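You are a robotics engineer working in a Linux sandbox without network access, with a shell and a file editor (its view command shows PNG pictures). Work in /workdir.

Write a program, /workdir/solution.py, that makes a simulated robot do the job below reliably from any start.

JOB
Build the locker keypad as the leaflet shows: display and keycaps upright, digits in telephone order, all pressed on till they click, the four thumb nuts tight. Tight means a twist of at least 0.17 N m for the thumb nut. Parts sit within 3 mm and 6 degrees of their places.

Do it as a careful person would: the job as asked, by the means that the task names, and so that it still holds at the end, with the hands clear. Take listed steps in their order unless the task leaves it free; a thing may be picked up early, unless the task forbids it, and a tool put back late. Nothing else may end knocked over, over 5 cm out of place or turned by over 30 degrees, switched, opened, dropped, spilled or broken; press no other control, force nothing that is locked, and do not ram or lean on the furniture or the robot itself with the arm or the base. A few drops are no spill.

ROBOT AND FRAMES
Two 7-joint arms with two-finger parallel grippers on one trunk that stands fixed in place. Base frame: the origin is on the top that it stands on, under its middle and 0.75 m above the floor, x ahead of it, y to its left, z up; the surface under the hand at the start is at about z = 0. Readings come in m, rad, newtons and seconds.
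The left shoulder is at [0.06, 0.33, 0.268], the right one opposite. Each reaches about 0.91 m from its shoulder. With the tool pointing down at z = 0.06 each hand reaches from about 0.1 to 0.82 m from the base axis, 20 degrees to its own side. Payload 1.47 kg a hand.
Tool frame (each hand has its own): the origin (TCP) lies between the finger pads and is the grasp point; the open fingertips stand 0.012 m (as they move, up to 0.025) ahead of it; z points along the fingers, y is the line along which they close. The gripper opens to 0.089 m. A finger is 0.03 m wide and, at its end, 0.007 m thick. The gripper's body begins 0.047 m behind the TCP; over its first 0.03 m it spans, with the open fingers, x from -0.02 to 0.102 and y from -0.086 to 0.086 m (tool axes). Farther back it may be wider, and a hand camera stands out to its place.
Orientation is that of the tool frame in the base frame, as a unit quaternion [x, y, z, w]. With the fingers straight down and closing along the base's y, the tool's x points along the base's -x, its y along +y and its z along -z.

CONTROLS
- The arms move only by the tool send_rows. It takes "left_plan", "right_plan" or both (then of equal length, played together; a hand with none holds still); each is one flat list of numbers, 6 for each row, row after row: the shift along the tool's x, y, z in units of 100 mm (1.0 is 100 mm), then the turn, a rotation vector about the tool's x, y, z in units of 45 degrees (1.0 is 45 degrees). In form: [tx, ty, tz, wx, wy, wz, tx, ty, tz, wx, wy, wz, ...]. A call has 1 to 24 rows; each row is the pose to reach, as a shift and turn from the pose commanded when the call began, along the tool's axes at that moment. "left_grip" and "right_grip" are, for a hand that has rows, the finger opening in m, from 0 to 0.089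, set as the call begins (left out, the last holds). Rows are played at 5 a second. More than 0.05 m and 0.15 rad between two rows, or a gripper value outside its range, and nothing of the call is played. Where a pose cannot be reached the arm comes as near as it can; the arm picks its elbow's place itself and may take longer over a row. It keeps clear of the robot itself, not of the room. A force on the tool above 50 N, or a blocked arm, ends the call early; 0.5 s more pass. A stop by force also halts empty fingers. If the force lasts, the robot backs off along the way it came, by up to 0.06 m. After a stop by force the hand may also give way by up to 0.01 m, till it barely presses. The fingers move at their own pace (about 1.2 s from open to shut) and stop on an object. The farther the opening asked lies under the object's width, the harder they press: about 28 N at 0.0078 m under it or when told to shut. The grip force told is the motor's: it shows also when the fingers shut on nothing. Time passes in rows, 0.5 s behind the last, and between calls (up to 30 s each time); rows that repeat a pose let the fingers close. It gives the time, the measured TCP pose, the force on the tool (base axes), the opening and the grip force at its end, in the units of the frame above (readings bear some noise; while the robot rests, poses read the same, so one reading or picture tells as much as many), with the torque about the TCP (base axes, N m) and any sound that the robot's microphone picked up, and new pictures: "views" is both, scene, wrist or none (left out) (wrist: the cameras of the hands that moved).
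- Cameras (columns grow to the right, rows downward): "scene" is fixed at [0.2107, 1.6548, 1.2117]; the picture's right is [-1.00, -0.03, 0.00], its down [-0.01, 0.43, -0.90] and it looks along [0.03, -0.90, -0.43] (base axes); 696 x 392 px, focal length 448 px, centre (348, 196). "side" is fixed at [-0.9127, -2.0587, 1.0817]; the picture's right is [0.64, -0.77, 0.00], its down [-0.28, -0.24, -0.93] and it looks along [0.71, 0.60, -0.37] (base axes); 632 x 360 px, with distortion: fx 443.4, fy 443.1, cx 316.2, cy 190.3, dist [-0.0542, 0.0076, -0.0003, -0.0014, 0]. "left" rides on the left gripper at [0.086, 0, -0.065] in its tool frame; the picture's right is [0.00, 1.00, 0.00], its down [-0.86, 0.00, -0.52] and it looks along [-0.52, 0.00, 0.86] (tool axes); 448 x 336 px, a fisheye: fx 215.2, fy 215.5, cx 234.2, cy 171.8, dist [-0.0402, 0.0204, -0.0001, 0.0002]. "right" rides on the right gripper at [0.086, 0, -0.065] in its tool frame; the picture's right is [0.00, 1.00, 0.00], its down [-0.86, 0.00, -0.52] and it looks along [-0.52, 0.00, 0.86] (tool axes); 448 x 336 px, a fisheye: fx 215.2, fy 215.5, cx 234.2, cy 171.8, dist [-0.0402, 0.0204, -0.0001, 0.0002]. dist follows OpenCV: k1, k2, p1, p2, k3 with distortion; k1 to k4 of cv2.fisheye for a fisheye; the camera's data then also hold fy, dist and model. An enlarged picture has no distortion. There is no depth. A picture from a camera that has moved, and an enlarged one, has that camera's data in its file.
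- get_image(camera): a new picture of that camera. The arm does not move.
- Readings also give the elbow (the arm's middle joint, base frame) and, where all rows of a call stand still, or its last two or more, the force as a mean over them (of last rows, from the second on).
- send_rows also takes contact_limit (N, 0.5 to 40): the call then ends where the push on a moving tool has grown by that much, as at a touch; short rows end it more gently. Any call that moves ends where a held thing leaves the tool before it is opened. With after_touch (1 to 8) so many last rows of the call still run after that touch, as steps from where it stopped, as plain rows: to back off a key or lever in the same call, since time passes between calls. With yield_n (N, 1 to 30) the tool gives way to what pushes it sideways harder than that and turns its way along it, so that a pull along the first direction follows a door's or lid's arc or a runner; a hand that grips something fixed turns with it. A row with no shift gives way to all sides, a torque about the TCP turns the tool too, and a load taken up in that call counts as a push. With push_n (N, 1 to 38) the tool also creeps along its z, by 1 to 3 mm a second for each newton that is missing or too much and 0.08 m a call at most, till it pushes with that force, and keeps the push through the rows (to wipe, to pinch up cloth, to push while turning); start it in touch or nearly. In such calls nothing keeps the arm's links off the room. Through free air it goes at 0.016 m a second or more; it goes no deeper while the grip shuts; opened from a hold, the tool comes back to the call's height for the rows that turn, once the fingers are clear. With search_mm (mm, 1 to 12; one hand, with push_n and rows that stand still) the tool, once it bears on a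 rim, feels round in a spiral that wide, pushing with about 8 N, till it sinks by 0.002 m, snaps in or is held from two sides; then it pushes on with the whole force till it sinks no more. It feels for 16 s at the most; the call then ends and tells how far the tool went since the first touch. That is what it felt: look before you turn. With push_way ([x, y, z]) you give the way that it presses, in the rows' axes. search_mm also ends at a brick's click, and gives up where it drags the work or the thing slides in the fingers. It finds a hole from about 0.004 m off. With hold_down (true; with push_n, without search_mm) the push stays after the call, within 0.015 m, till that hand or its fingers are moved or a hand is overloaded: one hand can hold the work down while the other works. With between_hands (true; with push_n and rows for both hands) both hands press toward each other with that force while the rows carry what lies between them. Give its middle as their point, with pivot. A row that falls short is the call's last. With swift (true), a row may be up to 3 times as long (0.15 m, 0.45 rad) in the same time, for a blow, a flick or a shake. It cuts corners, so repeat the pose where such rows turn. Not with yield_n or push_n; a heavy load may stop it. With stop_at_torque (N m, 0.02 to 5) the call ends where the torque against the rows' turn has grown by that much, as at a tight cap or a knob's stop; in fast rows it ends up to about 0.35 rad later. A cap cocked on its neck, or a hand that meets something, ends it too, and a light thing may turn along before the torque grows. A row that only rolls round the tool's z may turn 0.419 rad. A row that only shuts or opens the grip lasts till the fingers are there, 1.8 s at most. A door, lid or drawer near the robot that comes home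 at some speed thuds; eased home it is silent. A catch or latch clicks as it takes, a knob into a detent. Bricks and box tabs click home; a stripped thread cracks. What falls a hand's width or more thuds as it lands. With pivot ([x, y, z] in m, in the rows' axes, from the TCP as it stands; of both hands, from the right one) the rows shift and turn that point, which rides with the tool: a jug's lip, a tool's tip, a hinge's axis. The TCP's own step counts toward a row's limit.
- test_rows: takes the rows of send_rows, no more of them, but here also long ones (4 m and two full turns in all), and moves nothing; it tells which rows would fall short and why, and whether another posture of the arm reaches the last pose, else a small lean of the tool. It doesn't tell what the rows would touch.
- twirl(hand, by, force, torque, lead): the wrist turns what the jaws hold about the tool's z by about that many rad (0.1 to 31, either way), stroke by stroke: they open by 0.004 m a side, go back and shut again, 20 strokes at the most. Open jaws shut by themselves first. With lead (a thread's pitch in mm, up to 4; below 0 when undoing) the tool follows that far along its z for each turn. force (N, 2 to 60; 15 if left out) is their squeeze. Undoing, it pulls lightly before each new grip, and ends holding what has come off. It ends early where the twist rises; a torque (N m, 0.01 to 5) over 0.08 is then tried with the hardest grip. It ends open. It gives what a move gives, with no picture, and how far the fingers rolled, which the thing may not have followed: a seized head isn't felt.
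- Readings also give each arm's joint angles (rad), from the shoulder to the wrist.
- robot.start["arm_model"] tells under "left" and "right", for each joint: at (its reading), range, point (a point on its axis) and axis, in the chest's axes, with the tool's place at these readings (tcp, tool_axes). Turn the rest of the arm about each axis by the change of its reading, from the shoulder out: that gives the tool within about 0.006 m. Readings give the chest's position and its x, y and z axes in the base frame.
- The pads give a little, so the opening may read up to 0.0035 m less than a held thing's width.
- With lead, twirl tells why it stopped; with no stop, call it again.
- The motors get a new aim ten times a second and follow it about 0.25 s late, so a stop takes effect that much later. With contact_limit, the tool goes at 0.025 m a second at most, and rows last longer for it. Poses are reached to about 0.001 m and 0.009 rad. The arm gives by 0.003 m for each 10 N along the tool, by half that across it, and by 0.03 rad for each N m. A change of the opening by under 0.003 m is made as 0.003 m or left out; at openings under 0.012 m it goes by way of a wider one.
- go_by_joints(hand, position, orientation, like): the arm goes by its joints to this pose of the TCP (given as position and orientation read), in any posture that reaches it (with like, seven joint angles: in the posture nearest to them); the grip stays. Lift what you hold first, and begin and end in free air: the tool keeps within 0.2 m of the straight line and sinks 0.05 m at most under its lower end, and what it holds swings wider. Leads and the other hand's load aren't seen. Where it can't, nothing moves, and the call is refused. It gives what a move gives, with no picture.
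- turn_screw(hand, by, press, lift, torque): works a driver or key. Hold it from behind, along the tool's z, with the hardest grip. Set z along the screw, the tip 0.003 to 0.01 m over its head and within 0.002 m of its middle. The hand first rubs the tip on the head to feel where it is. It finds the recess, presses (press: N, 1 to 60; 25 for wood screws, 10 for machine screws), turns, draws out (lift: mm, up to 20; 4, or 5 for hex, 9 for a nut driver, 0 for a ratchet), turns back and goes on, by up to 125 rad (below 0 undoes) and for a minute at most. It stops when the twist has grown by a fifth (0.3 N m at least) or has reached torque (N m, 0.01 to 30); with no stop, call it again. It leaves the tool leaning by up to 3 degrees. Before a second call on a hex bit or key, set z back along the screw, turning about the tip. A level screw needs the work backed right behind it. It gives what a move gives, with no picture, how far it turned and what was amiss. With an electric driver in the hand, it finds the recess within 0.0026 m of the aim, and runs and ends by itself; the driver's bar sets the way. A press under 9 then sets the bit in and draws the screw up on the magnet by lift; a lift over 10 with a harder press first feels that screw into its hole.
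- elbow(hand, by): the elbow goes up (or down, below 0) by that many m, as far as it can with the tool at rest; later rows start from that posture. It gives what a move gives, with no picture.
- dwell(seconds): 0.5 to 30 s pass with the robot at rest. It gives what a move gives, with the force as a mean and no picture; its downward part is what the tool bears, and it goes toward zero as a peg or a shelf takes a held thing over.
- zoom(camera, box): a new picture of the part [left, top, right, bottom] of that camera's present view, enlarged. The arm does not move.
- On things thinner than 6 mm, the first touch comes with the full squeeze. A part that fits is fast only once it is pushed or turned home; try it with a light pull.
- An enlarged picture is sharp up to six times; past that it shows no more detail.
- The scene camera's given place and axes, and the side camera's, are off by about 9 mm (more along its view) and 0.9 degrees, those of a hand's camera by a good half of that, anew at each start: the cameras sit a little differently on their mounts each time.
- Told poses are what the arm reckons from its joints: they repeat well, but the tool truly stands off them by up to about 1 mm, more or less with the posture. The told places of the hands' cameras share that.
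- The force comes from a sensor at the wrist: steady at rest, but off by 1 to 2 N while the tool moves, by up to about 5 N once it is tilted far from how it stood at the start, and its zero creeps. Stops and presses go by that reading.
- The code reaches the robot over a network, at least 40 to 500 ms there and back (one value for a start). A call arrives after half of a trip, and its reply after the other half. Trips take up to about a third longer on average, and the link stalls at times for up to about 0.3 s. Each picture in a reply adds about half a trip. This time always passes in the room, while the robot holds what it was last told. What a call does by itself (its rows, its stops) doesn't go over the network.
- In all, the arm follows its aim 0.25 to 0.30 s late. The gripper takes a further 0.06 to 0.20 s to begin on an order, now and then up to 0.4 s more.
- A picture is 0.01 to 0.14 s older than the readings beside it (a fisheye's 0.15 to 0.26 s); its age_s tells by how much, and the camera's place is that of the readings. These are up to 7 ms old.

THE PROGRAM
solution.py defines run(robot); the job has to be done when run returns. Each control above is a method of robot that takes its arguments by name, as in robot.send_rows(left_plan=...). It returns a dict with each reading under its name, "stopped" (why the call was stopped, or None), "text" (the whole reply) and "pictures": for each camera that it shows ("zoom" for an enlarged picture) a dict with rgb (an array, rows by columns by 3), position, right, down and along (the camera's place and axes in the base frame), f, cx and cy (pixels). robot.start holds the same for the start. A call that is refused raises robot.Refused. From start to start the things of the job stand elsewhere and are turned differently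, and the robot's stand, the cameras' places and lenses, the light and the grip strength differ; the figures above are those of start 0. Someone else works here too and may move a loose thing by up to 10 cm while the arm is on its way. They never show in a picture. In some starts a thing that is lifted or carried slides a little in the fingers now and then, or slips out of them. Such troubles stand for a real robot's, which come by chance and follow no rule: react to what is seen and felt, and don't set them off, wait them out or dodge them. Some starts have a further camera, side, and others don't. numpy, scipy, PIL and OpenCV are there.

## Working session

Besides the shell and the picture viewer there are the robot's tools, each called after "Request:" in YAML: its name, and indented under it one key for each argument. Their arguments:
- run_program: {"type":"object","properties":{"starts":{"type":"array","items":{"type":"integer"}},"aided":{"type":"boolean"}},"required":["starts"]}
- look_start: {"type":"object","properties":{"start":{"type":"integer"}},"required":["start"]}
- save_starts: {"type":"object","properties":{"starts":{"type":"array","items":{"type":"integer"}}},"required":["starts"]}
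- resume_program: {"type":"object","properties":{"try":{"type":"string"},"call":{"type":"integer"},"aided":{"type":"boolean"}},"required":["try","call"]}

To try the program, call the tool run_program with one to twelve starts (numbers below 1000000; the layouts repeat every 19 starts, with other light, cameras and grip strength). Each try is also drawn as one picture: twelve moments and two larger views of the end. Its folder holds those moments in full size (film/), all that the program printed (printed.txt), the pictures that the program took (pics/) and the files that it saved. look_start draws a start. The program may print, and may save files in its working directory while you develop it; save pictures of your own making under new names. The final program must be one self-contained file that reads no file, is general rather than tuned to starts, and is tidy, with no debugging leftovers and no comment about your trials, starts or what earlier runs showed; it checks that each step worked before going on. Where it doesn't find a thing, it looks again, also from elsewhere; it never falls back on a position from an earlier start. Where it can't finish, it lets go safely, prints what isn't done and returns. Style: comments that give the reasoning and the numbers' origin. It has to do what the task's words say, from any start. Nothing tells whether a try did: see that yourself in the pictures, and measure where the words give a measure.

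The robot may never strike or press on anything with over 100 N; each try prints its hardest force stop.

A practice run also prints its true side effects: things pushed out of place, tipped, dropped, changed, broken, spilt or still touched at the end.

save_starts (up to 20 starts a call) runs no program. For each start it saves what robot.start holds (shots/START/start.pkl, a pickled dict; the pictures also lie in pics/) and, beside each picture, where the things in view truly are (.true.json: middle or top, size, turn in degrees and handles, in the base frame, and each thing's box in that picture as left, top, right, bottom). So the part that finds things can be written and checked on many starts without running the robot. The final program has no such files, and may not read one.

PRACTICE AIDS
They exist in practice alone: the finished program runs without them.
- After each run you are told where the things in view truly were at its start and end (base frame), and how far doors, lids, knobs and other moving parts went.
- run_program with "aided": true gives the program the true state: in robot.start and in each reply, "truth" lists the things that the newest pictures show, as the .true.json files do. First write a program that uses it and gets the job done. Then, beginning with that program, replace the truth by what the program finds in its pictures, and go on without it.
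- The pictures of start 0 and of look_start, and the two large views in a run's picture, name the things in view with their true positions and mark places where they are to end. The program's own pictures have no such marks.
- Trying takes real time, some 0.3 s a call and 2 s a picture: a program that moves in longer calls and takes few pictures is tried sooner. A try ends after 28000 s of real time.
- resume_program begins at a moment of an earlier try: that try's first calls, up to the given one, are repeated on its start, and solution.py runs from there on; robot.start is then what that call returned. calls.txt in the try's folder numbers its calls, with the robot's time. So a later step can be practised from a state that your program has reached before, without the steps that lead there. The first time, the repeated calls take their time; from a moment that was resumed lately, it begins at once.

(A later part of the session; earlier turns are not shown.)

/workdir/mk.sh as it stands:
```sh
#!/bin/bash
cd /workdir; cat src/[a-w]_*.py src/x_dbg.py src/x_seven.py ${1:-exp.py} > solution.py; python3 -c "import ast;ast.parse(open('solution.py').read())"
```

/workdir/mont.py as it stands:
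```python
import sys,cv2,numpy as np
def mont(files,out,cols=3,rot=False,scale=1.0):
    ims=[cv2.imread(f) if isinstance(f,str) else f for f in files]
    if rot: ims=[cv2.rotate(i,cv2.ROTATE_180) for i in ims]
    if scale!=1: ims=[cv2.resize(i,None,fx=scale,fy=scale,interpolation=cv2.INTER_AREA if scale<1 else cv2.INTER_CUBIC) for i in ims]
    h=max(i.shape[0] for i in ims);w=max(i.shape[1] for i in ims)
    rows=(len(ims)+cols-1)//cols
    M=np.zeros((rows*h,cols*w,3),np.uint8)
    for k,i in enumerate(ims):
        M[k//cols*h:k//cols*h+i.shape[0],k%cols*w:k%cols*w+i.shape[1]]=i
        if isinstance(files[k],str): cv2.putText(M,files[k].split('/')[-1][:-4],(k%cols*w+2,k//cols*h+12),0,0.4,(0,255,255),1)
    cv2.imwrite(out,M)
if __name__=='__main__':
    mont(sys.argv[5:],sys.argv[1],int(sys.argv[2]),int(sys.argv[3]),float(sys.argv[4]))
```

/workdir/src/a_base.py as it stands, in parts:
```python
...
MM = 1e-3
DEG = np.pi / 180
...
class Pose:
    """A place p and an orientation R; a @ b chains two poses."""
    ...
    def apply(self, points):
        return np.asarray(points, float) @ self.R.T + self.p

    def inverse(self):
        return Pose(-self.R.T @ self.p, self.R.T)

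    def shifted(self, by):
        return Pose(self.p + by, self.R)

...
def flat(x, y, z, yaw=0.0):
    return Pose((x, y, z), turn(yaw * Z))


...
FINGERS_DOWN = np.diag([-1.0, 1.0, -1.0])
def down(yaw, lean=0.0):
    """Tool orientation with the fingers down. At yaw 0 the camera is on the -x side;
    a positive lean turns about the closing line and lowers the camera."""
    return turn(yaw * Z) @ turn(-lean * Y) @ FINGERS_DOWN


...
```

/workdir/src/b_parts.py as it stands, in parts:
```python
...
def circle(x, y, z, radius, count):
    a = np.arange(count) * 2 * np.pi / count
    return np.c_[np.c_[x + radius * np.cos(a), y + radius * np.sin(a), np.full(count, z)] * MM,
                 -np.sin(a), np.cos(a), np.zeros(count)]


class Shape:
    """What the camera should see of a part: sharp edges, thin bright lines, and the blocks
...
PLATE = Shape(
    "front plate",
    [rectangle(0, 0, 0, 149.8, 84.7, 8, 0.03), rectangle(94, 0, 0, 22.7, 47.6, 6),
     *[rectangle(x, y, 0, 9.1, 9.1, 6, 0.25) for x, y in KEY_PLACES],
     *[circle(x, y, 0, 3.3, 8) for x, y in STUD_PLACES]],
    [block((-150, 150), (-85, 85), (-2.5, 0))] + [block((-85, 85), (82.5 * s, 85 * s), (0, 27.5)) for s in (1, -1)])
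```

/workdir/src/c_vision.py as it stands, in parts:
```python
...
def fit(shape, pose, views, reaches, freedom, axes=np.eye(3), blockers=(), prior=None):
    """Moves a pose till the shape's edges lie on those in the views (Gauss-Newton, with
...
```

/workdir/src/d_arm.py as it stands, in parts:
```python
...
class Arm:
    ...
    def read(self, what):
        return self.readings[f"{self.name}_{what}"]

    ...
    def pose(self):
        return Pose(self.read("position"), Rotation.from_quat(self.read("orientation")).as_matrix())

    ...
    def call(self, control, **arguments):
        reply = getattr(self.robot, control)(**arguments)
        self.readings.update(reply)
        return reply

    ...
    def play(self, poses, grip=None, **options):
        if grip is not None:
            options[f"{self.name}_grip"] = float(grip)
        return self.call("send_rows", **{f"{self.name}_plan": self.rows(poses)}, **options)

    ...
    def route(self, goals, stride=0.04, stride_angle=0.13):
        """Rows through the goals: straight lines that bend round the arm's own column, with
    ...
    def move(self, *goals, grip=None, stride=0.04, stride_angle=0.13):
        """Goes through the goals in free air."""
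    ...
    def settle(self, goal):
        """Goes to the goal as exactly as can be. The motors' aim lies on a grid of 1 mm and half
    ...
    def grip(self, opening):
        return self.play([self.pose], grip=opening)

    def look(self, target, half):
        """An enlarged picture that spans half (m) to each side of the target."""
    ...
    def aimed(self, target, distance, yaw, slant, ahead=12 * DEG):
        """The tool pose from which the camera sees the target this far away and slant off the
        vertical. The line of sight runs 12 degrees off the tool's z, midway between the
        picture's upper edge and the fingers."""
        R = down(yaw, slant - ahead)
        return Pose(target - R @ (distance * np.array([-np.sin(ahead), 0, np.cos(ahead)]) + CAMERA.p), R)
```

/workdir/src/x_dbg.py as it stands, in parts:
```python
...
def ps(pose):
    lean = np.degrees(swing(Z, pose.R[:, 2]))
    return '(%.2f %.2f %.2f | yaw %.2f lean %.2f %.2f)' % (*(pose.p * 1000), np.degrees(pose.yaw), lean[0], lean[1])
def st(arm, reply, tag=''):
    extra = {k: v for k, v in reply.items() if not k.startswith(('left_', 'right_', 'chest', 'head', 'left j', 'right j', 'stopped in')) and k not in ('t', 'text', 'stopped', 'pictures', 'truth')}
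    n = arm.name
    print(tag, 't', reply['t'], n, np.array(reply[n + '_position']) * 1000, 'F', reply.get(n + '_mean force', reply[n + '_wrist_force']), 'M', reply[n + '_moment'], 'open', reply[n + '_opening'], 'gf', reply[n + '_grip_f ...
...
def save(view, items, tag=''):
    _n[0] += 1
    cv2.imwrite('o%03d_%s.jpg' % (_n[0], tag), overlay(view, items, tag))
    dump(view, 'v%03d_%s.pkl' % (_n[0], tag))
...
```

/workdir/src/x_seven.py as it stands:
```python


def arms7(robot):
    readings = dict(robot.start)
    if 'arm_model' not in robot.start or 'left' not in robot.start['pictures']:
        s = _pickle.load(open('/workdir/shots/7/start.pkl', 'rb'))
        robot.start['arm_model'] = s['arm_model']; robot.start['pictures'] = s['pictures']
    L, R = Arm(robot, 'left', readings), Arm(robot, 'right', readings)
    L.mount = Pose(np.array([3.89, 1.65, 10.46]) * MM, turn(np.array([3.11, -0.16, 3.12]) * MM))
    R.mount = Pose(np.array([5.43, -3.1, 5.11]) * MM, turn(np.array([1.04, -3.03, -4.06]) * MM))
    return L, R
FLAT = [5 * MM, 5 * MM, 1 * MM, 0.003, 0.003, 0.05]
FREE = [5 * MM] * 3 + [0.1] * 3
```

```bash
cd /workdir && cat runs/016_start7/printed.txt | cut -c1-150; python3 mont.py v/a.png 3 0 0.7 runs/016_start7/o*.jpg
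```

```text
(362.12 -70.58 69.75 | yaw -0.08 lean 0.12 0.07) (362.55 -70.60 70.09 | yaw 0.04 lean 0.08 -0.01) 0.9402985074626866
(362.00 -20.50 12.00 | yaw 0.00 lean 0.00 0.00) 0.0
  b (362.00 -20.50 26.00 | yaw 0.00 lean 0.00 0.00) 0.0
(362.35 -20.20 11.91 | yaw 0.09 lean -0.00 -0.01) 1.0
  b (363.02 -19.43 25.91 | yaw 0.30 lean -0.01 -0.01) 0.8852459016393442
(0, 0, 0) rel (0.24 -0.12 20.51 | yaw 0.07 lean -0.14 -0.11)
   down t 148.3 left [363.4  63.6  68.1] F [0.1, 0.5, -2.1] M [0.33, -0.25, 0.06] open 0.0032 gf 24.9 STOP stopped in row 23 (left hand): the force on
   rel (0.27 -0.11 0.51 | yaw -0.04 lean -0.14 -0.11)
(1, 0, 0) rel (1.17 -0.06 20.05 | yaw -0.04 lean -0.03 -0.11)
   down t 153.8 left [363.8  64.6  80.7] F [0.4, 0.0, -3.6] M [0.36, 0.06, 0.0] open 0.0032 gf 25.2 STOP stopped in row 8 (left hand): the force on th
   rel (0.61 0.94 12.95 | yaw -0.05 lean -0.03 -0.00)
(2, 0, 0) rel (1.96 1.15 18.71 | yaw -0.05 lean 0.20 0.11)
   down t 161.9 left [365.5  64.5  82. ] F [0.2, 0.1, -3.0] M [0.21, -0.07, -0.02] open 0.0032 gf 25.5 STOP stopped in row 9 (left hand): the force on
   rel (2.31 0.84 14.25 | yaw -0.05 lean -0.03 -0.00)
(3, 0, 0) rel (2.26 0.85 18.81 | yaw -0.05 lean 0.20 0.11)
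   down t 169.9 left [366.   63.9  82. ] F [0.4, 0.3, -2.5] M [0.13, 0.13, -0.03] open 0.0032 gf 25.8 STOP stopped in row 8 (left hand): the force on 
   rel (2.81 0.24 14.25 | yaw -0.05 lean -0.03 -0.00)
(-2, 0, 0) rel (-1.83 -0.11 19.71 | yaw -0.04 lean -0.14 -0.11)
   down t 177.6 left [361.8  63.9  75.1] F [1.6, 0.3, -3.8] M [0.34, 0.07, 0.03] open 0.0032 gf 25.7 STOP stopped in row 16 (left hand): the force on 
   rel (-1.17 0.19 7.51 | yaw 0.07 lean -0.14 -0.11)
(0, 1, 0) rel (0.14 1.04 19.95 | yaw 0.07 lean -0.03 -0.11)
   down t 186.4 left [363.3  65.   67.9] F [0.4, -1.5, -2.1] M [0.24, 0.36, -0.01] open 0.0032 gf 25.1 STOP stopped in row 22 (left hand): the force o
   rel (0.33 1.28 0.31 | yaw 0.07 lean -0.14 -0.11)
(0, 2, 0) rel (-0.06 1.54 20.45 | yaw 0.07 lean -0.03 -0.11)
   down t 195.0 left [362.3  65.1  69.6] F [0.4, -2.0, -4.3] M [0.32, 0.05, 0.04] open 0.0032 gf 25.2 STOP stopped in row 21 (left hand): the force on
   rel (-0.66 1.44 1.85 | yaw 0.07 lean -0.03 -0.11)
(0, -2, 0) rel (-0.13 -2.16 19.85 | yaw -0.04 lean -0.03 -0.11)
   down t 200.3 left [363.8  62.8  81.4] F [0.2, 0.9, -3.2] M [0.27, -0.03, 0.04] open 0.0032 gf 25.5 STOP stopped in row 9 (left hand): the force on 
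   rel (0.83 -0.86 13.65 | yaw 0.07 lean -0.03 -0.11)
(0, 0, 1) rel (-0.22 0.39 19.18 | yaw 0.99 lean 0.09 -0.11)
   down t 205.8 left [361.6  64.5  82. ] F [1.1, 0.4, -2.3] M [0.21, 0.31, -0.02] open 0.0032 gf 25.7 STOP stopped in row 10 (left hand): the force on
   rel (-0.02 0.84 14.25 | yaw 0.99 lean -0.03 -0.11)
(0, 0, -0.5) rel (0.78 -0.15 20.31 | yaw -0.27 lean 0.20 -0.00)
   down t 211.0 left [363.9  64.2  81.5] F [-0.8, -0.3, -3.3] M [0.31, 0.06, 0.01] open 0.0032 gf 25.3 STOP stopped in row 9 (left hand): the force on
   rel (0.21 0.66 13.41 | yaw -0.39 lean 0.20 -0.00)
```

View /workdir/v/a.png

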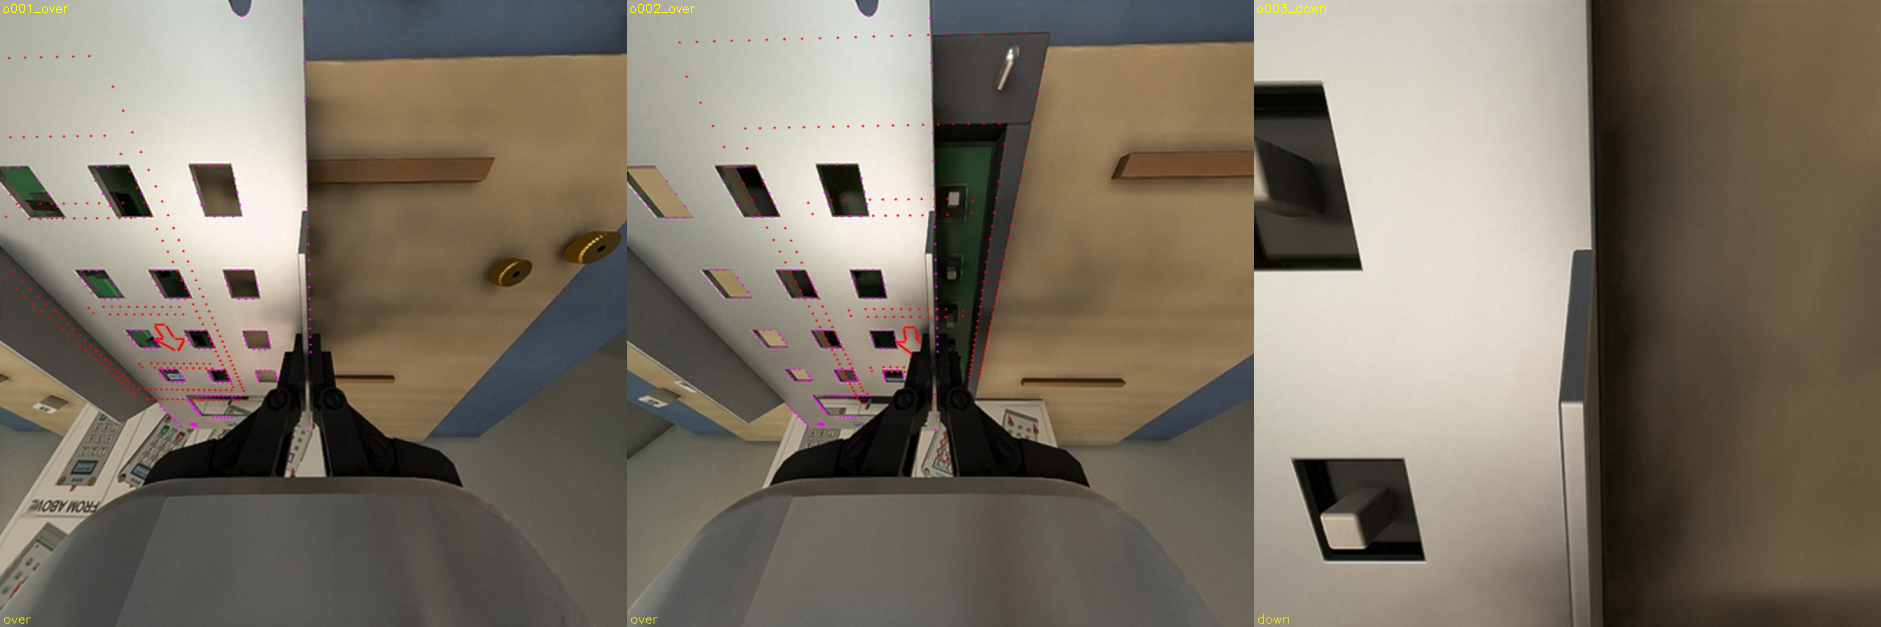

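```bash
cd /workdir && tail -1 runs/016_start7/calls.txt; cat > exp.py <<'EOF'

def run(robot):
    L, R = arms7(robot)
    h = flat(0.36235, -0.0202, 0.0119, 0.09 * DEG)
    seat = h @ Pose((0, 0, 0.0285))
    held = Pose((0, -0.08375, 0.028), FINGERS_DOWN)
    v = L.look(L.pose.apply([0.04, 0.0, 0.025]), 0.25)
    p, s = fit(PLATE, L.pose @ held, [v], (10, 6, 4, 2, 1.5), FREE); print(ps(L.pose @ held), ps(p), s)
    held = L.pose.inverse() @ p
    for off in ((1, 1, 0), (2, 0, 0), (0, -2.5, 0), (1, 0, 0.5), (0, 0, 1), (-2, 2, -0.5), (0, 0, 0)):
        aim = seat @ flat(off[0] * MM, off[1] * MM, 0, off[2] * DEG)
        L.settle(aim.shifted(0.02 * Z) @ held.inverse()); print(off, 'rel', ps(seat.inverse() @ L.pose @ held))
        st(L, L.play(L.route([L.pose.shifted(-0.022 * Z)], 0.001), contact_limit=6), '   down'); rel = seat.inverse() @ L.pose @ held; print('   rel', ps(rel))
        if rel.p[2] > 0.002:
            r = L.play([L.pose] * 3, push_n=8, search_mm=3); st(L, r, '   search'); print('   rel', ps(seat.inverse() @ L.pose @ held), r['text'][:300].split('left_position')[0])
        if off != (0, 0, 0):
            L.play(L.route([Pose([*L.pose.p[:2], 0.095], L.pose.R)], 0.004)[:24])
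            v = L.look(L.pose.apply([0.04, 0.0, 0.025]), 0.25)
            p, s = fit(PLATE, L.pose @ held, [v], (6, 4, 2, 1.5), FREE); print('   slip', ps((L.pose @ held).inverse() @ p), s)
            held = L.pose.inverse() @ p
    st(L, L.grip(0.02), 'open')
    L.play(L.route([L.pose.shifted(0.08 * Z)]))
    L.move(L.aimed(seat.p, 0.3, 90 * DEG, 10 * DEG)); v = L.look(seat.p, 0.18)
    p, s = fit(PLATE, seat, [v], (6, 4, 2, 1.5), FREE); print(ps(p), s); save(v, [(PLATE, p)], 'after')
EOF
./mk.sh
```

```text
128 212.9 s send_rows
```

Request:
resume_program:
  try: "016_start7"
  call: 128

```text
start 7: the program ran to its end; ended at 324 s after 49 calls; force stops 0; side effects: none; picture: runs/017_start7/film.png
truly, at the start (base frame, m): grey keypad housing middle [0.37, -0.02, 0.032], turned -90.0 degrees; green circuit board middle [0.36, -0.21, 0.025], turned -90.0 degrees; front plate middle [0.37, 0.215, 0.035], turned -90.0 degrees; display middle [0.404, 0.376, 0.021], turned 80.0 degrees; thumb nut middle [0.301, 0.403, 0.02], turned -160.0 degrees; thumb nut middle [0.322, 0.349, 0.02], turned 109.0 degrees; thumb nut middle [0.162, 0.221, 0.008], turned -110.0 degrees; thumb nut middle [0.175, 0.354, 0.008], turned -17.0 degrees; one keycap middle [0.489, -0.361, 0.02], turned -79.0 degrees; two keycap middle [0.179, -0.377, 0.008], turned 95.0 degrees; three keycap middle [0.422, -0.489, 0.008], turned 154.0 degrees; four keycap middle [0.207, -0.44, 0.02], turned -169.0 degrees; five keycap middle [0.414, -0.325, 0.02], turned -113.0 degrees; six keycap middle [0.307, -0.335, 0.02], turned 162.0 degrees; seven keycap middle [0.207, -0.32, 0.02], turned -127.0 degrees; eight keycap middle [0.566, -0.325, 0.02], turned -151.0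 degrees
truly, at the end (base frame, m): grey keypad housing middle [0.367, -0.017, 0.032], turned -91.0 degrees; green circuit board middle [0.36, -0.016, 0.037], turned -91.0 degrees; front plate middle [0.358, -0.016, 0.053], turned -91.0 degrees; display middle [0.454, -0.018, 0.035], turned -91.0 degrees; thumb nut middle [0.301, 0.403, 0.02], turned -160.0 degrees; thumb nut middle [0.322, 0.349, 0.02], turned 109.0 degrees; thumb nut middle [0.162, 0.221, 0.008], turned -110.0 degrees; thumb nut middle [0.175, 0.354, 0.008], turned -17.0 degrees; one keycap middle [0.489, -0.361, 0.02], turned -79.0 degrees; two keycap middle [0.179, -0.377, 0.008], turned 95.0 degrees; three keycap middle [0.422, -0.489, 0.008], turned 154.0 degrees; four keycap middle [0.207, -0.44, 0.02], turned -169.0 degrees; five keycap middle [0.414, -0.325, 0.02], turned -113.0 degrees; six keycap middle [0.307, -0.335, 0.02], turned 162.0 degrees; seven keycap middle [0.207, -0.32, 0.02], turned -127.0 degrees; eight keycap middle [0.566, -0.325, 0.02], turned -151.0 degrees
 down t 263.2 left [363.   63.1  70.6] F [0.2, -0.1, -2.8] M [0.27, 0.06, -0.12] open 0.0032 gf 25.7 STOP stopped in row 23 (left hand): the force on the tool changed by as much as was asked; the  
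   rel (-0.10 -0.36 0.16 | yaw 0.04 lean -0.06 -0.10)
   slip (-0.19 -0.01 -0.55 | yaw 0.05 lean 0.24 0.03) 0.9856459330143541
(0, 0, 1) rel (0.07 -0.87 20.93 | yaw 1.11 lean -0.18 0.17)
   down t 272.6 left [361.5  62.5  83.4] F [0.5, 0.1, -1.6] M [0.23, 0.15, 0.03] open 0.0028 gf 24.9 STOP stopped in row 13 (left hand): the force on the tool changed by as much as was asked; the  
   rel (-0.43 -1.23 13.10 | yaw 1.11 lean -0.29 0.17)
   search t 280.2 left [360.9  64.9  70.5] F [1.43, 0.3, 3.04] M [0.23, 0.02, -0.01] open 0.0032 gf 25.5 STOP stopped in row 3 (left hand): it sank and bears again, or is held from two sides; the comm {'the left tool went since the first touch': [-0.0009, 0.0026, -0.012]}
   rel (-1.40 1.55 -0.84 | yaw 0.22 lean 0.41 -1.56) t: 280.2

   slip (0.24 -0.59 0.72 | yaw -0.03 lean -0.20 1.61) 0.9663461538461539
(-2, 2, -0.5) rel (-1.74 1.40 20.06 | yaw -0.61 lean -0.12 -0.18)
   down t 289.0 left [360.9  65.3  83.9] F [0.4, 0.4, -2.3] M [0.14, -0.18, 0.07] open 0.0032 gf 25.6 STOP stopped in row 10 (left hand): the force on the tool changed by as much as was asked; the  
   rel (-2.37 1.14 13.93 | yaw -0.62 lean -0.24 0.05)
   search t 292.6 left [362.  65.  77.] F [0.92, 0.96, 2.59] M [0.28, -0.05, 0.17] open 0.0032 gf 25.6 STOP stopped in row 3 (left hand): it sank and bears again, or is held from two sides; the comm {'the left tool went since the first touch': [0.0007, -0.0006, -0.0056]}
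   rel (-0.67 0.88 6.89 | yaw -0.05 lean -0.14 0.51) t: 292.6

   slip (-0.20 0.56 -0.16 | yaw 0.06 lean 0.02 2.03) 0.9605911330049262
(0, 0, 0) rel (-0.23 -0.17 19.12 | yaw -0.18 lean 0.23 0.01)
   down t 298.3 left [361.6  64.2  83.1] F [0.7, 0.0, -3.4] M [0.35, 0.16, 0.01] open 0.0032 gf 25.7 STOP stopped in row 11 (left hand): the force on the tool changed by as much as was asked; the  
   rel (-0.13 0.76 12.49 | yaw -0.07 lean 0.11 0.13)
   search t 317.0 left [358.7  66.7  69.5] F [-0.42, 0.52, 3.42] M [0.4, -0.19, 0.44] open 0.0032 gf 25.2  {'the left tool went since the first touch': [-0.0033, 0.0027, -0.0009]}
   rel (-4.46 3.18 -0.85 | yaw -1.22 lean -0.07 -0.34) t: 317.0

open t 319.2 left [358.8  67.2  69.8] F [0.91, 0.24, -0.01] M [-0.02, 0.13, -0.01] open 0.02 gf 0.0  
(358.05 -16.98 40.19 | yaw -1.12 lean -0.21 0.09) 0.9898648648648649
```

```bash
cd /workdir && cat runs/017_start7/printed.txt | cut -c1-330
```

```text
(363.55 -21.03 78.38 | yaw -0.23 lean -0.80 0.23) (363.23 -20.67 74.84 | yaw -0.07 lean 0.27 0.35) 0.9560975609756097
(1, 1, 0) rel (0.96 0.75 20.24 | yaw -0.15 lean -0.07 0.01)
   down t 220.1 left [363.9  64.5  76.9] F [-0.1, -0.1, -3.5] M [0.31, 0.1, -0.04] open 0.0032 gf 25.8 STOP stopped in row 16 (left hand): the force on the tool changed by as much as was asked; the  
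   rel (0.96 0.69 6.81 | yaw -0.15 lean -0.19 0.01)
   search t 227.8 left [361.9  63.4  70.9] F [-0.94, 1.08, 3.87] M [0.26, 0.11, 0.58] open 0.0032 gf 25.2 STOP stopped in row 3 (left hand): it sank and bears again, or is held from two sides; the comm {'the left tool went since the first touch': [-0.0018, -0.0004, -0.0003]}
   rel (-1.35 -0.28 0.47 | yaw -0.49 lean 0.04 -0.34) t: 227.8

   slip (-0.76 -0.21 -0.44 | yaw 0.00 lean -0.04 0.28) 0.9720930232558139
(2, 0, 0) rel (1.99 0.22 19.49 | yaw -0.04 lean 0.22 0.05)
   down t 233.8 left [365.8  64.1  84.9] F [0.8, 0.6, 0.1] M [0.24, 0.36, -0.07] open 0.0032 gf 25.9 STOP stopped in row 10 (left hand): the force on the tool changed by as much as was asked; the  
   rel (2.29 0.26 13.86 | yaw -0.15 lean 0.11 -0.06)
   search t 239.3 left [363.1  64.   70.8] F [-0.08, 0.71, 2.69] M [0.25, 0.4, -0.08] open 0.0032 gf 25.4 STOP stopped in row 3 (left hand): it sank and bears again, or is held from two sides; the comm {'the left tool went since the first touch': [-0.0033, 0.0009, -0.014]}
   rel (-0.37 0.16 -0.24 | yaw -0.04 lean 0.11 0.17) t: 239.3

   slip (0.06 -0.06 -0.02 | yaw -0.06 lean -0.04 -0.17) 0.9490740740740741
(0, -2.5, 0) rel (-0.02 -2.70 20.14 | yaw -0.09 lean 0.07 -0.01)
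   down t 245.6 left [363.8  61.4  84.8] F [0.4, 0.9, -1.2] M [0.27, -0.25, 0.07] open 0.0032 gf 24.9 STOP stopped in row 11 (left hand): the force on the tool changed by as much as was asked; the  
   rel (0.38 -2.56 13.91 | yaw -0.09 lean -0.05 -0.01)
   search t 251.4 left [362.9  64.   70.6] F [0.39, 0.66, 2.84] M [0.28, -0.14, 0.04] open 0.0032 gf 25.6 STOP stopped in row 3 (left hand): it sank and bears again, or is held from two sides; the comm {'the left tool went since the first touch': [-0.0012, 0.003, -0.0141]}
   rel (0.14 0.17 -0.64 | yaw -0.20 lean 0.18 -1.50) t: 251.4

   slip (-0.72 0.50 0.48 | yaw 0.01 lean -0.01 1.51) 0.9760765550239234
(1, 0, 0.5) rel (0.97 -0.97 19.97 | yaw 0.39 lean -0.06 0.14)
   down t 263.2 left [363.   63.1  70.6] F [0.2, -0.1, -2.8] M [0.27, 0.06, -0.12] open 0.0032 gf 25.7 STOP stopped in row 23 (left hand): the force on the tool changed by as much as was asked; the  
   rel (-0.10 -0.36 0.16 | yaw 0.04 lean -0.06 -0.10)
   slip (-0.19 -0.01 -0.55 | yaw 0.05 lean 0.24 0.03) 0.9856459330143541
(0, 0, 1) rel (0.07 -0.87 20.93 | yaw 1.11 lean -0.18 0.17)
   down t 272.6 left [361.5  62.5  83.4] F [0.5, 0.1, -1.6] M [0.23, 0.15, 0.03] open 0.0028 gf 24.9 STOP stopped in row 13 (left hand): the force on the tool changed by as much as was asked; the  
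   rel (-0.43 -1.23 13.10 | yaw 1.11 lean -0.29 0.17)
   search t 280.2 left [360.9  64.9  70.5] F [1.43, 0.3, 3.04] M [0.23, 0.02, -0.01] open 0.0032 gf 25.5 STOP stopped in row 3 (left hand): it sank and bears again, or is held from two sides; the comm {'the left tool went since the first touch': [-0.0009, 0.0026, -0.012]}
   rel (-1.40 1.55 -0.84 | yaw 0.22 lean 0.41 -1.56) t: 280.2

   slip (0.24 -0.59 0.72 | yaw -0.03 lean -0.20 1.61) 0.9663461538461539
(-2, 2, -0.5) rel (-1.74 1.40 20.06 | yaw -0.61 lean -0.12 -0.18)
   down t 289.0 left [360.9  65.3  83.9] F [0.4, 0.4, -2.3] M [0.14, -0.18, 0.07] open 0.0032 gf 25.6 STOP stopped in row 10 (left hand): the force on the tool changed by as much as was asked; the  
   rel (-2.37 1.14 13.93 | yaw -0.62 lean -0.24 0.05)
   search t 292.6 left [362.  65.  77.] F [0.92, 0.96, 2.59] M [0.28, -0.05, 0.17] open 0.0032 gf 25.6 STOP stopped in row 3 (left hand): it sank and bears again, or is held from two sides; the comm {'the left tool went since the first touch': [0.0007, -0.0006, -0.0056]}
   rel (-0.67 0.88 6.89 | yaw -0.05 lean -0.14 0.51) t: 292.6

   slip (-0.20 0.56 -0.16 | yaw 0.06 lean 0.02 2.03) 0.9605911330049262
(0, 0, 0) rel (-0.23 -0.17 19.12 | yaw -0.18 lean 0.23 0.01)
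   down t 298.3 left [361.6  64.2  83.1] F [0.7, 0.0, -3.4] M [0.35, 0.16, 0.01] open 0.0032 gf 25.7 STOP stopped in row 11 (left hand): the force on the tool changed by as much as was asked; the  
   rel (-0.13 0.76 12.49 | yaw -0.07 lean 0.11 0.13)
   search t 317.0 left [358.7  66.7  69.5] F [-0.42, 0.52, 3.42] M [0.4, -0.19, 0.44] open 0.0032 gf 25.2  {'the left tool went since the first touch': [-0.0033, 0.0027, -0.0009]}
   rel (-4.46 3.18 -0.85 | yaw -1.22 lean -0.07 -0.34) t: 317.0

open t 319.2 left [358.8  67.2  69.8] F [0.91, 0.24, -0.01] M [-0.02, 0.13, -0.01] open 0.02 gf 0.0  
(358.05 -16.98 40.19 | yaw -1.12 lean -0.21 0.09) 0.9898648648648649
```

```bash
cd /workdir && tail -1 runs/017_start7/calls.txt; cat > exp.py <<'EOF'

NUT = Shape('nut', [circle(0, 0, 0, 12, 24), circle(0, 0, 0, 2.5, 10)], [])
def run(robot):
    L, R = arms7(robot)
    plate = flat(0.35805, -0.01698, 0.04019, -1.12 * DEG)
    n = flat(0.322, 0.349, 0.027)
    L.move(L.aimed(n.p, 0.16, 90 * DEG, 10 * DEG), grip=0.04)
    v = L.look(n.p, 0.03)
    n, s = fit(NUT, n, [v], (20, 12, 8, 4, 2), [5 * MM, 5 * MM, .3 * MM, .001, .001, .001]); print(ps(n), s); save(v, [(NUT, n)], 'nut')
    g = Pose(n.p + (0.0247 - 0.010) * Z, down(90 * DEG))
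    L.settle(g.shifted(0.02 * Z))
    st(L, L.play(L.route([L.pose.shifted(-0.02 * Z)], 0.004), contact_limit=5), 'down')
    st(L, L.grip(0.01), 'grip')
    held = L.pose.inverse() @ n
    L.move(L.pose.shifted(0.07 * Z), stride=0.02)
    seat = plate @ Pose((-0.137, 0.066, 0.015))
    L.move(seat.shifted(0.05 * Z) @ held.inverse()); L.move(seat.shifted(0.02 * Z) @ held.inverse())
    v = L.look(L.pose.apply([0.0, 0, 0.025]), 0.03)
    n, s = fit(NUT, L.pose @ held, [v], (12, 8, 4, 2), [3 * MM, 3 * MM, .3 * MM, .001, .001, .001]); print('in hand', ps(L.pose @ held), ps(n), s); save(v, [(NUT, n)], 'held')
    print('held', (L.pose.inverse() @ n).p * 1000, held.p * 1000)
    held = L.pose.inverse() @ n
    v = L.look(L.pose.apply([0.03, 0, 0.04]), 0.15)
    plate, s = fit(PLATE, plate, [v], (6, 4, 2, 1.5), FLAT); print(ps(plate), s); save(v, [(PLATE, plate)], 'plate')
    seat = plate @ Pose((-0.137, 0.066, 0.015))
    L.settle(seat.shifted(0.017 * Z) @ held.inverse()); print('rel', ps(seat.inverse() @ L.pose @ held))
    st(L, L.play(L.route([L.pose.shifted(-0.02 * Z)], 0.001), contact_limit=4), 'down'); print('rel', ps(seat.inverse() @ L.pose @ held))
    st(L, L.play([L.pose] * 6, push_n=5), 'push'); print('rel', ps(seat.inverse() @ L.pose @ held))
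    for k in range(4):
        r = L.call('twirl', hand='left', by=6.3, torque=0.25, lead=0.8); st(L, r, 'twirl'); print('rel', ps(seat.inverse() @ L.pose @ held), L.read('joint angles'))
        if k == 0: print(r['text'])
        save(L.look(L.pose.apply([0.0, 0, 0.025]), 0.03), [], 'tw')
EOF
./mk.sh
```

```text
177 324.1 s zoom
```

Request:
resume_program:
  try: "017_start7"
  call: 177

```text
start 7: the program ran to its end; ended at 465 s after 22 calls; force stops 0; side effects: none; picture: runs/018_start7/film.png
truly, at the start (base frame, m): grey keypad housing middle [0.37, -0.02, 0.032], turned -90.0 degrees; green circuit board middle [0.36, -0.21, 0.025], turned -90.0 degrees; front plate middle [0.37, 0.215, 0.035], turned -90.0 degrees; display middle [0.404, 0.376, 0.021], turned 80.0 degrees; thumb nut middle [0.301, 0.403, 0.02], turned -160.0 degrees; thumb nut middle [0.322, 0.349, 0.02], turned 109.0 degrees; thumb nut middle [0.162, 0.221, 0.008], turned -110.0 degrees; thumb nut middle [0.175, 0.354, 0.008], turned -17.0 degrees; one keycap middle [0.489, -0.361, 0.02], turned -79.0 degrees; two keycap middle [0.179, -0.377, 0.008], turned 95.0 degrees; three keycap middle [0.422, -0.489, 0.008], turned 154.0 degrees; four keycap middle [0.207, -0.44, 0.02], turned -169.0 degrees; five keycap middle [0.414, -0.325, 0.02], turned -113.0 degrees; six keycap middle [0.307, -0.335, 0.02], turned 162.0 degrees; seven keycap middle [0.207, -0.32, 0.02], turned -127.0 degrees; eight keycap middle [0.566, -0.325, 0.02], turned -151.0 degrees
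truly, at the end (base frame, m): grey keypad housing middle [0.367, -0.016, 0.032], turned -91.0 degrees; green circuit board middle [0.36, -0.016, 0.037], turned -91.0 degrees; front plate middle [0.358, -0.016, 0.053], turned -91.0 degrees; display middle [0.454, -0.018, 0.035], turned -91.0 degrees; thumb nut middle [0.301, 0.403, 0.02], turned -160.0 degrees; thumb nut middle [0.223, 0.052, 0.05], turned 109.0 degrees; thumb nut middle [0.162, 0.221, 0.008], turned -110.0 degrees; thumb nut middle [0.175, 0.354, 0.008], turned -17.0 degrees; one keycap middle [0.489, -0.361, 0.02], turned -79.0 degrees; two keycap middle [0.179, -0.377, 0.008], turned 95.0 degrees; three keycap middle [0.422, -0.489, 0.008], turned 154.0 degrees; four keycap middle [0.207, -0.44, 0.02], turned -169.0 degrees; five keycap middle [0.414, -0.325, 0.02], turned -113.0 degrees; six keycap middle [0.307, -0.335, 0.02], turned 162.0 degrees; seven keycap middle [0.207, -0.32, 0.02], turned -127.0 degrees; eight keycap middle [0.566, -0.325, 0.02], turned -151.0 degrees
.18 51.29 76.09 | yaw -1.46 lean -0.17 0.00) (222.71 50.76 76.09 | yaw -1.46 lean -0.16 0.00) 0.8235294117647058
held [ 0.03  0.32 15.81] [-0.49  0.87 15.81]
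(358.02 -16.65 40.47 | yaw -1.02 lean -0.01 0.01) 0.9120370370370371
rel (-0.01 -0.14 17.23 | yaw 0.13 lean -0.15 -0.01)
down t 345.0 left [223.1  51.4  76.4] F [1.2, 0.0, 0.9] M [-0.01, 0.15, -0.01] open 0.0248 gf 28.0 STOP stopped in row 15 (left hand): the force on the tool changed by as much as was asked; the  
rel (0.50 -0.42 5.13 | yaw 0.13 lean -0.15 -0.01)
push t 346.9 left [223.1  51.4  76.3] F [-0.17, 1.62, 4.55] M [0.03, 0.15, -0.02] open 0.0248 gf 28.7  
rel (0.50 -0.42 5.03 | yaw 0.13 lean -0.15 -0.01)
twirl t 375.9 left [223.2  51.8  75.3] F [0.8, 0.29, 0.21] M [-0.08, 0.13, 0.0] open 0.038 gf 0.0  {'fingers rolled': 6.301, 'strokes': 4}
rel (0.57 -0.08 4.03 | yaw -0.92 lean -0.39 0.08) [0.717, -0.213, 0.34, 2.759, 0.14, 0.585, -0.67]
t: 375.9
left_position: [0.2232, 0.0518, 0.0753]
left_orientation: [-0.695, 0.719, 0.0, -0.004]
left_wrist_force: [0.9, 0.6, 0.1]
left_mean force: [0.8, 0.29, 0.21]
left_moment: [-0.08, 0.13, 0.0]
left_opening: 0.038
left_grip_force: 0.0
left_joint angles: [0.717, -0.213, 0.34, 2.759, 0.14, 0.585, -0.67]
left_elbow: [0.038, 0.326, 0.565]
right_position: [0.3006, -0.4497, 0.2996]
right_orientation: [0.5, 0.866, -0.001, -0.002]
right_wrist_force: [0.0, 0.1, -0.1]
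right_mean force: [-0.13, 0.13, -0.07]
right_moment: [-0.02, -0.01, 0.0]
right_opening: 0.0297
right_grip_force: 0.0
right_joint angles: [0.859, -1.21, -0.714, 2.381, -0.679, 1.808, -1.719]
right_elbow: [-0.084, -0.5489, 0.4091]
chest position: [-0.0, 0.0001, 0.268]
chest axes: [[1.0, 0.0, 0.0], [0.0, 1.0, 0.0], [0.0, 0.0, 1.0]]
head pan, tilt: [-0.155, 1.058]
fingers rolled: 6.301
strokes: 4
twirl t 405.4 left [223.5  52.3  75. ] F [0.66, 0.2, 0.1] M [-0.05, 0.08, 0.0] open 0.038 gf 0.1  {'fingers rolled': 6.301, 'strokes': 4}
rel (0.75 0.41 3.73 | yaw -1.89 lean -0.47 0.49) [0.71, -0.209, 0.342, 2.758, 0.152, 0.588, -0.703]
twirl t 435.1 left [223.3  52.2  74. ] F [0.55, 0.27, 0.35] M [-0.04, 0.08, 0.01] open 0.038 gf 0.1  {'fingers rolled': 6.301, 'strokes': 4}
rel (0.46 0.22 2.73 | yaw -2.78 lean -0.79 0.82) [0.709, -0.206, 0.342, 2.759, 0.164, 0.581, -0.731]
twirl t 464.9 left [223.9  52.6  72.4] F [0.39, 0.28, 0.29] M [-0.04, 0.06, 0.0] open 0.038 gf 0.1  {'fingers rolled': 6.301, 'strokes': 4}
rel (0.94 0.62 1.14 | yaw -3.92 lean -0.86 1.24) [0.712, -0.199, 0.333, 2.758, 0.168, 0.581, -0.757]
```

```bash
cd /workdir && cat runs/018_start7/printed.txt | cut -c1-330;  python3 mont.py v/a.png 4 0 0.5 runs/018_start7/o*.jpg
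```

```text
(321.47 348.51 26.99 | yaw 0.00 lean 0.00 -0.00) 0.7941176470588235
down t 330.7 left [321.  348.1  41.4] F [1.1, 0.4, 0.7] M [-0.07, 0.15, 0.0] open 0.04 gf 0.0  
grip t 332.2 left [322.4 348.   42.8] F [0.93, 0.19, 0.83] M [-0.02, 0.09, 0.01] open 0.0248 gf 27.9  
in hand (222.18 51.29 76.09 | yaw -1.46 lean -0.17 0.00) (222.71 50.76 76.09 | yaw -1.46 lean -0.16 0.00) 0.8235294117647058
held [ 0.03  0.32 15.81] [-0.49  0.87 15.81]
(358.02 -16.65 40.47 | yaw -1.02 lean -0.01 0.01) 0.9120370370370371
rel (-0.01 -0.14 17.23 | yaw 0.13 lean -0.15 -0.01)
down t 345.0 left [223.1  51.4  76.4] F [1.2, 0.0, 0.9] M [-0.01, 0.15, -0.01] open 0.0248 gf 28.0 STOP stopped in row 15 (left hand): the force on the tool changed by as much as was asked; the  
rel (0.50 -0.42 5.13 | yaw 0.13 lean -0.15 -0.01)
push t 346.9 left [223.1  51.4  76.3] F [-0.17, 1.62, 4.55] M [0.03, 0.15, -0.02] open 0.0248 gf 28.7  
rel (0.50 -0.42 5.03 | yaw 0.13 lean -0.15 -0.01)
twirl t 375.9 left [223.2  51.8  75.3] F [0.8, 0.29, 0.21] M [-0.08, 0.13, 0.0] open 0.038 gf 0.0  {'fingers rolled': 6.301, 'strokes': 4}
rel (0.57 -0.08 4.03 | yaw -0.92 lean -0.39 0.08) [0.717, -0.213, 0.34, 2.759, 0.14, 0.585, -0.67]
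t: 375.9
left_position: [0.2232, 0.0518, 0.0753]
left_orientation: [-0.695, 0.719, 0.0, -0.004]
left_wrist_force: [0.9, 0.6, 0.1]
left_mean force: [0.8, 0.29, 0.21]
left_moment: [-0.08, 0.13, 0.0]
left_opening: 0.038
left_grip_force: 0.0
left_joint angles: [0.717, -0.213, 0.34, 2.759, 0.14, 0.585, -0.67]
left_elbow: [0.038, 0.326, 0.565]
right_position: [0.3006, -0.4497, 0.2996]
right_orientation: [0.5, 0.866, -0.001, -0.002]
right_wrist_force: [0.0, 0.1, -0.1]
right_mean force: [-0.13, 0.13, -0.07]
right_moment: [-0.02, -0.01, 0.0]
right_opening: 0.0297
right_grip_force: 0.0
right_joint angles: [0.859, -1.21, -0.714, 2.381, -0.679, 1.808, -1.719]
right_elbow: [-0.084, -0.5489, 0.4091]
chest position: [-0.0, 0.0001, 0.268]
chest axes: [[1.0, 0.0, 0.0], [0.0, 1.0, 0.0], [0.0, 0.0, 1.0]]
head pan, tilt: [-0.155, 1.058]
fingers rolled: 6.301
strokes: 4
twirl t 405.4 left [223.5  52.3  75. ] F [0.66, 0.2, 0.1] M [-0.05, 0.08, 0.0] open 0.038 gf 0.1  {'fingers rolled': 6.301, 'strokes': 4}
rel (0.75 0.41 3.73 | yaw -1.89 lean -0.47 0.49) [0.71, -0.209, 0.342, 2.758, 0.152, 0.588, -0.703]
twirl t 435.1 left [223.3  52.2  74. ] F [0.55, 0.27, 0.35] M [-0.04, 0.08, 0.01] open 0.038 gf 0.1  {'fingers rolled': 6.301, 'strokes': 4}
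rel (0.46 0.22 2.73 | yaw -2.78 lean -0.79 0.82) [0.709, -0.206, 0.342, 2.759, 0.164, 0.581, -0.731]
twirl t 464.9 left [223.9  52.6  72.4] F [0.39, 0.28, 0.29] M [-0.04, 0.06, 0.0] open 0.038 gf 0.1  {'fingers rolled': 6.301, 'strokes': 4}
rel (0.94 0.62 1.14 | yaw -3.92 lean -0.86 1.24) [0.712, -0.199, 0.333, 2.758, 0.168, 0.581, -0.757]
```

View /workdir/v/a.png

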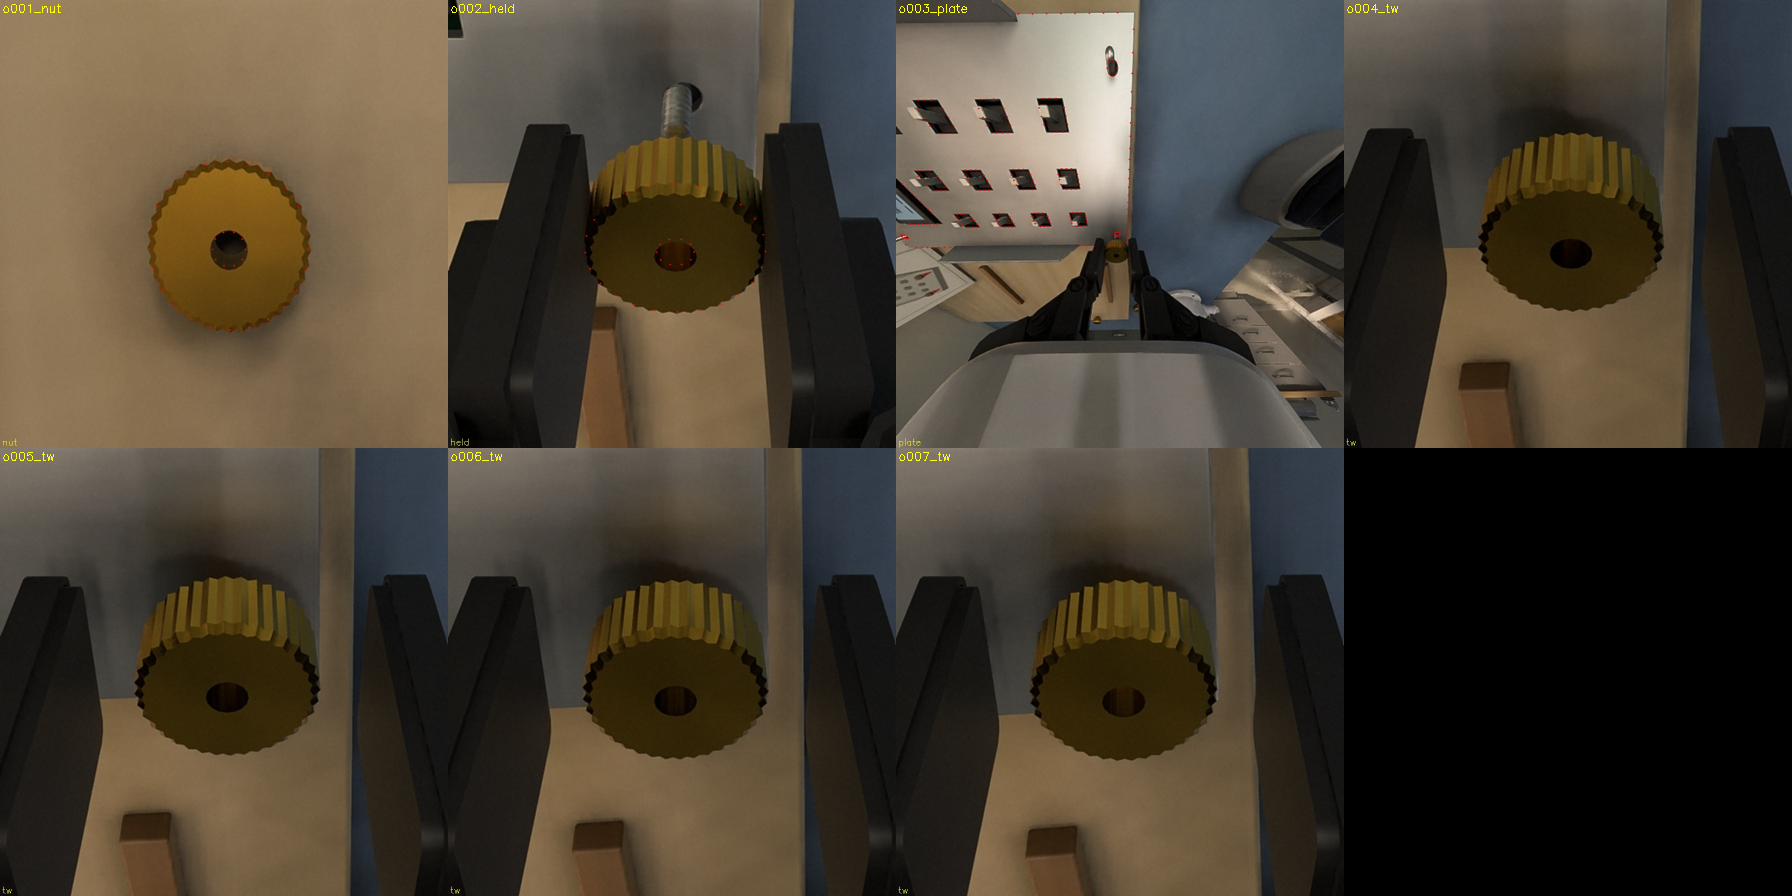

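```bash
cd /workdir && tail -1 runs/018_start7/calls.txt; cat > exp.py <<'EOF'

def run(robot):
    L, R = arms7(robot)
    L.settle(Pose(L.pose.p, down(90 * DEG)))
    for k in range(2):
        r = L.call('twirl', hand='left', by=25, torque=0.25, lead=0.8); st(L, r, 'twirl'); print(r['stopped'], r['text'].split('head pan')[1])
        save(L.look(L.pose.apply([0.0, 0, 0.025]), 0.03), [], 'tw')
EOF
./mk.sh
```

```text
199 465.0 s zoom
```

Request:
resume_program:
  try: "018_start7"
  call: 199

```text
start 7: the program ran to its end; ended at 361 s after 5 calls; force stops 0; side effects: none; picture: runs/019_start7/film.png
truly, at the start (base frame, m): grey keypad housing middle [0.37, -0.02, 0.032], turned -90.0 degrees; green circuit board middle [0.36, -0.21, 0.025], turned -90.0 degrees; front plate middle [0.37, 0.215, 0.035], turned -90.0 degrees; display middle [0.404, 0.376, 0.021], turned 80.0 degrees; thumb nut middle [0.301, 0.403, 0.02], turned -160.0 degrees; thumb nut middle [0.322, 0.349, 0.02], turned 109.0 degrees; thumb nut middle [0.162, 0.221, 0.008], turned -110.0 degrees; thumb nut middle [0.175, 0.354, 0.008], turned -17.0 degrees; one keycap middle [0.489, -0.361, 0.02], turned -79.0 degrees; two keycap middle [0.179, -0.377, 0.008], turned 95.0 degrees; three keycap middle [0.422, -0.489, 0.008], turned 154.0 degrees; four keycap middle [0.207, -0.44, 0.02], turned -169.0 degrees; five keycap middle [0.414, -0.325, 0.02], turned -113.0 degrees; six keycap middle [0.307, -0.335, 0.02], turned 162.0 degrees; seven keycap middle [0.207, -0.32, 0.02], turned -127.0 degrees; eight keycap middle [0.566, -0.325, 0.02], turned -151.0 degrees
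truly, at the end (base frame, m): grey keypad housing middle [0.367, -0.017, 0.032], turned -91.0 degrees; green circuit board middle [0.36, -0.016, 0.037], turned -91.0 degrees; front plate middle [0.358, -0.016, 0.053], turned -91.0 degrees; display middle [0.454, -0.018, 0.035], turned -91.0 degrees; thumb nut middle [0.301, 0.403, 0.02], turned -160.0 degrees; thumb nut middle [0.327, 0.349, 0.02], turned 112.0 degrees; thumb nut middle [0.162, 0.221, 0.008], turned -110.0 degrees; thumb nut middle [0.175, 0.354, 0.008], turned -17.0 degrees; one keycap middle [0.489, -0.361, 0.02], turned -79.0 degrees; two keycap middle [0.179, -0.377, 0.008], turned 95.0 degrees; three keycap middle [0.422, -0.489, 0.008], turned 154.0 degrees; four keycap middle [0.207, -0.44, 0.02], turned -169.0 degrees; five keycap middle [0.414, -0.325, 0.02], turned -113.0 degrees; six keycap middle [0.307, -0.335, 0.02], turned 162.0 degrees; seven keycap middle [0.207, -0.32, 0.02], turned -127.0 degrees; eight keycap middle [0.566, -0.325, 0.02], turned -151.0 degrees
twirl t 358.6 left [317.8 321.6  49.7] F [0.87, 0.06, 0.29] M [-0.02, 0.14, 0.01] open 0.0 gf 22.6 STOP the jaws are shut, and hold nothing {'fingers rolled': 0.0, 'strokes': 0}
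the jaws are shut, and hold nothing , tilt: [-0.155, 1.058]
fingers rolled: 0.0
strokes: 0
stopped: the jaws are shut, and hold nothing
twirl t 361.1 left [317.7 321.6  49.7] F [0.84, 0.06, 0.22] M [-0.01, 0.12, 0.01] open 0.0 gf 22.8 STOP the jaws are shut, and hold nothing {'fingers rolled': 0.0, 'strokes': 0}
the jaws are shut, and hold nothing , tilt: [-0.155, 1.058]
fingers rolled: 0.0
strokes: 0
stopped: the jaws are shut, and hold nothing
```

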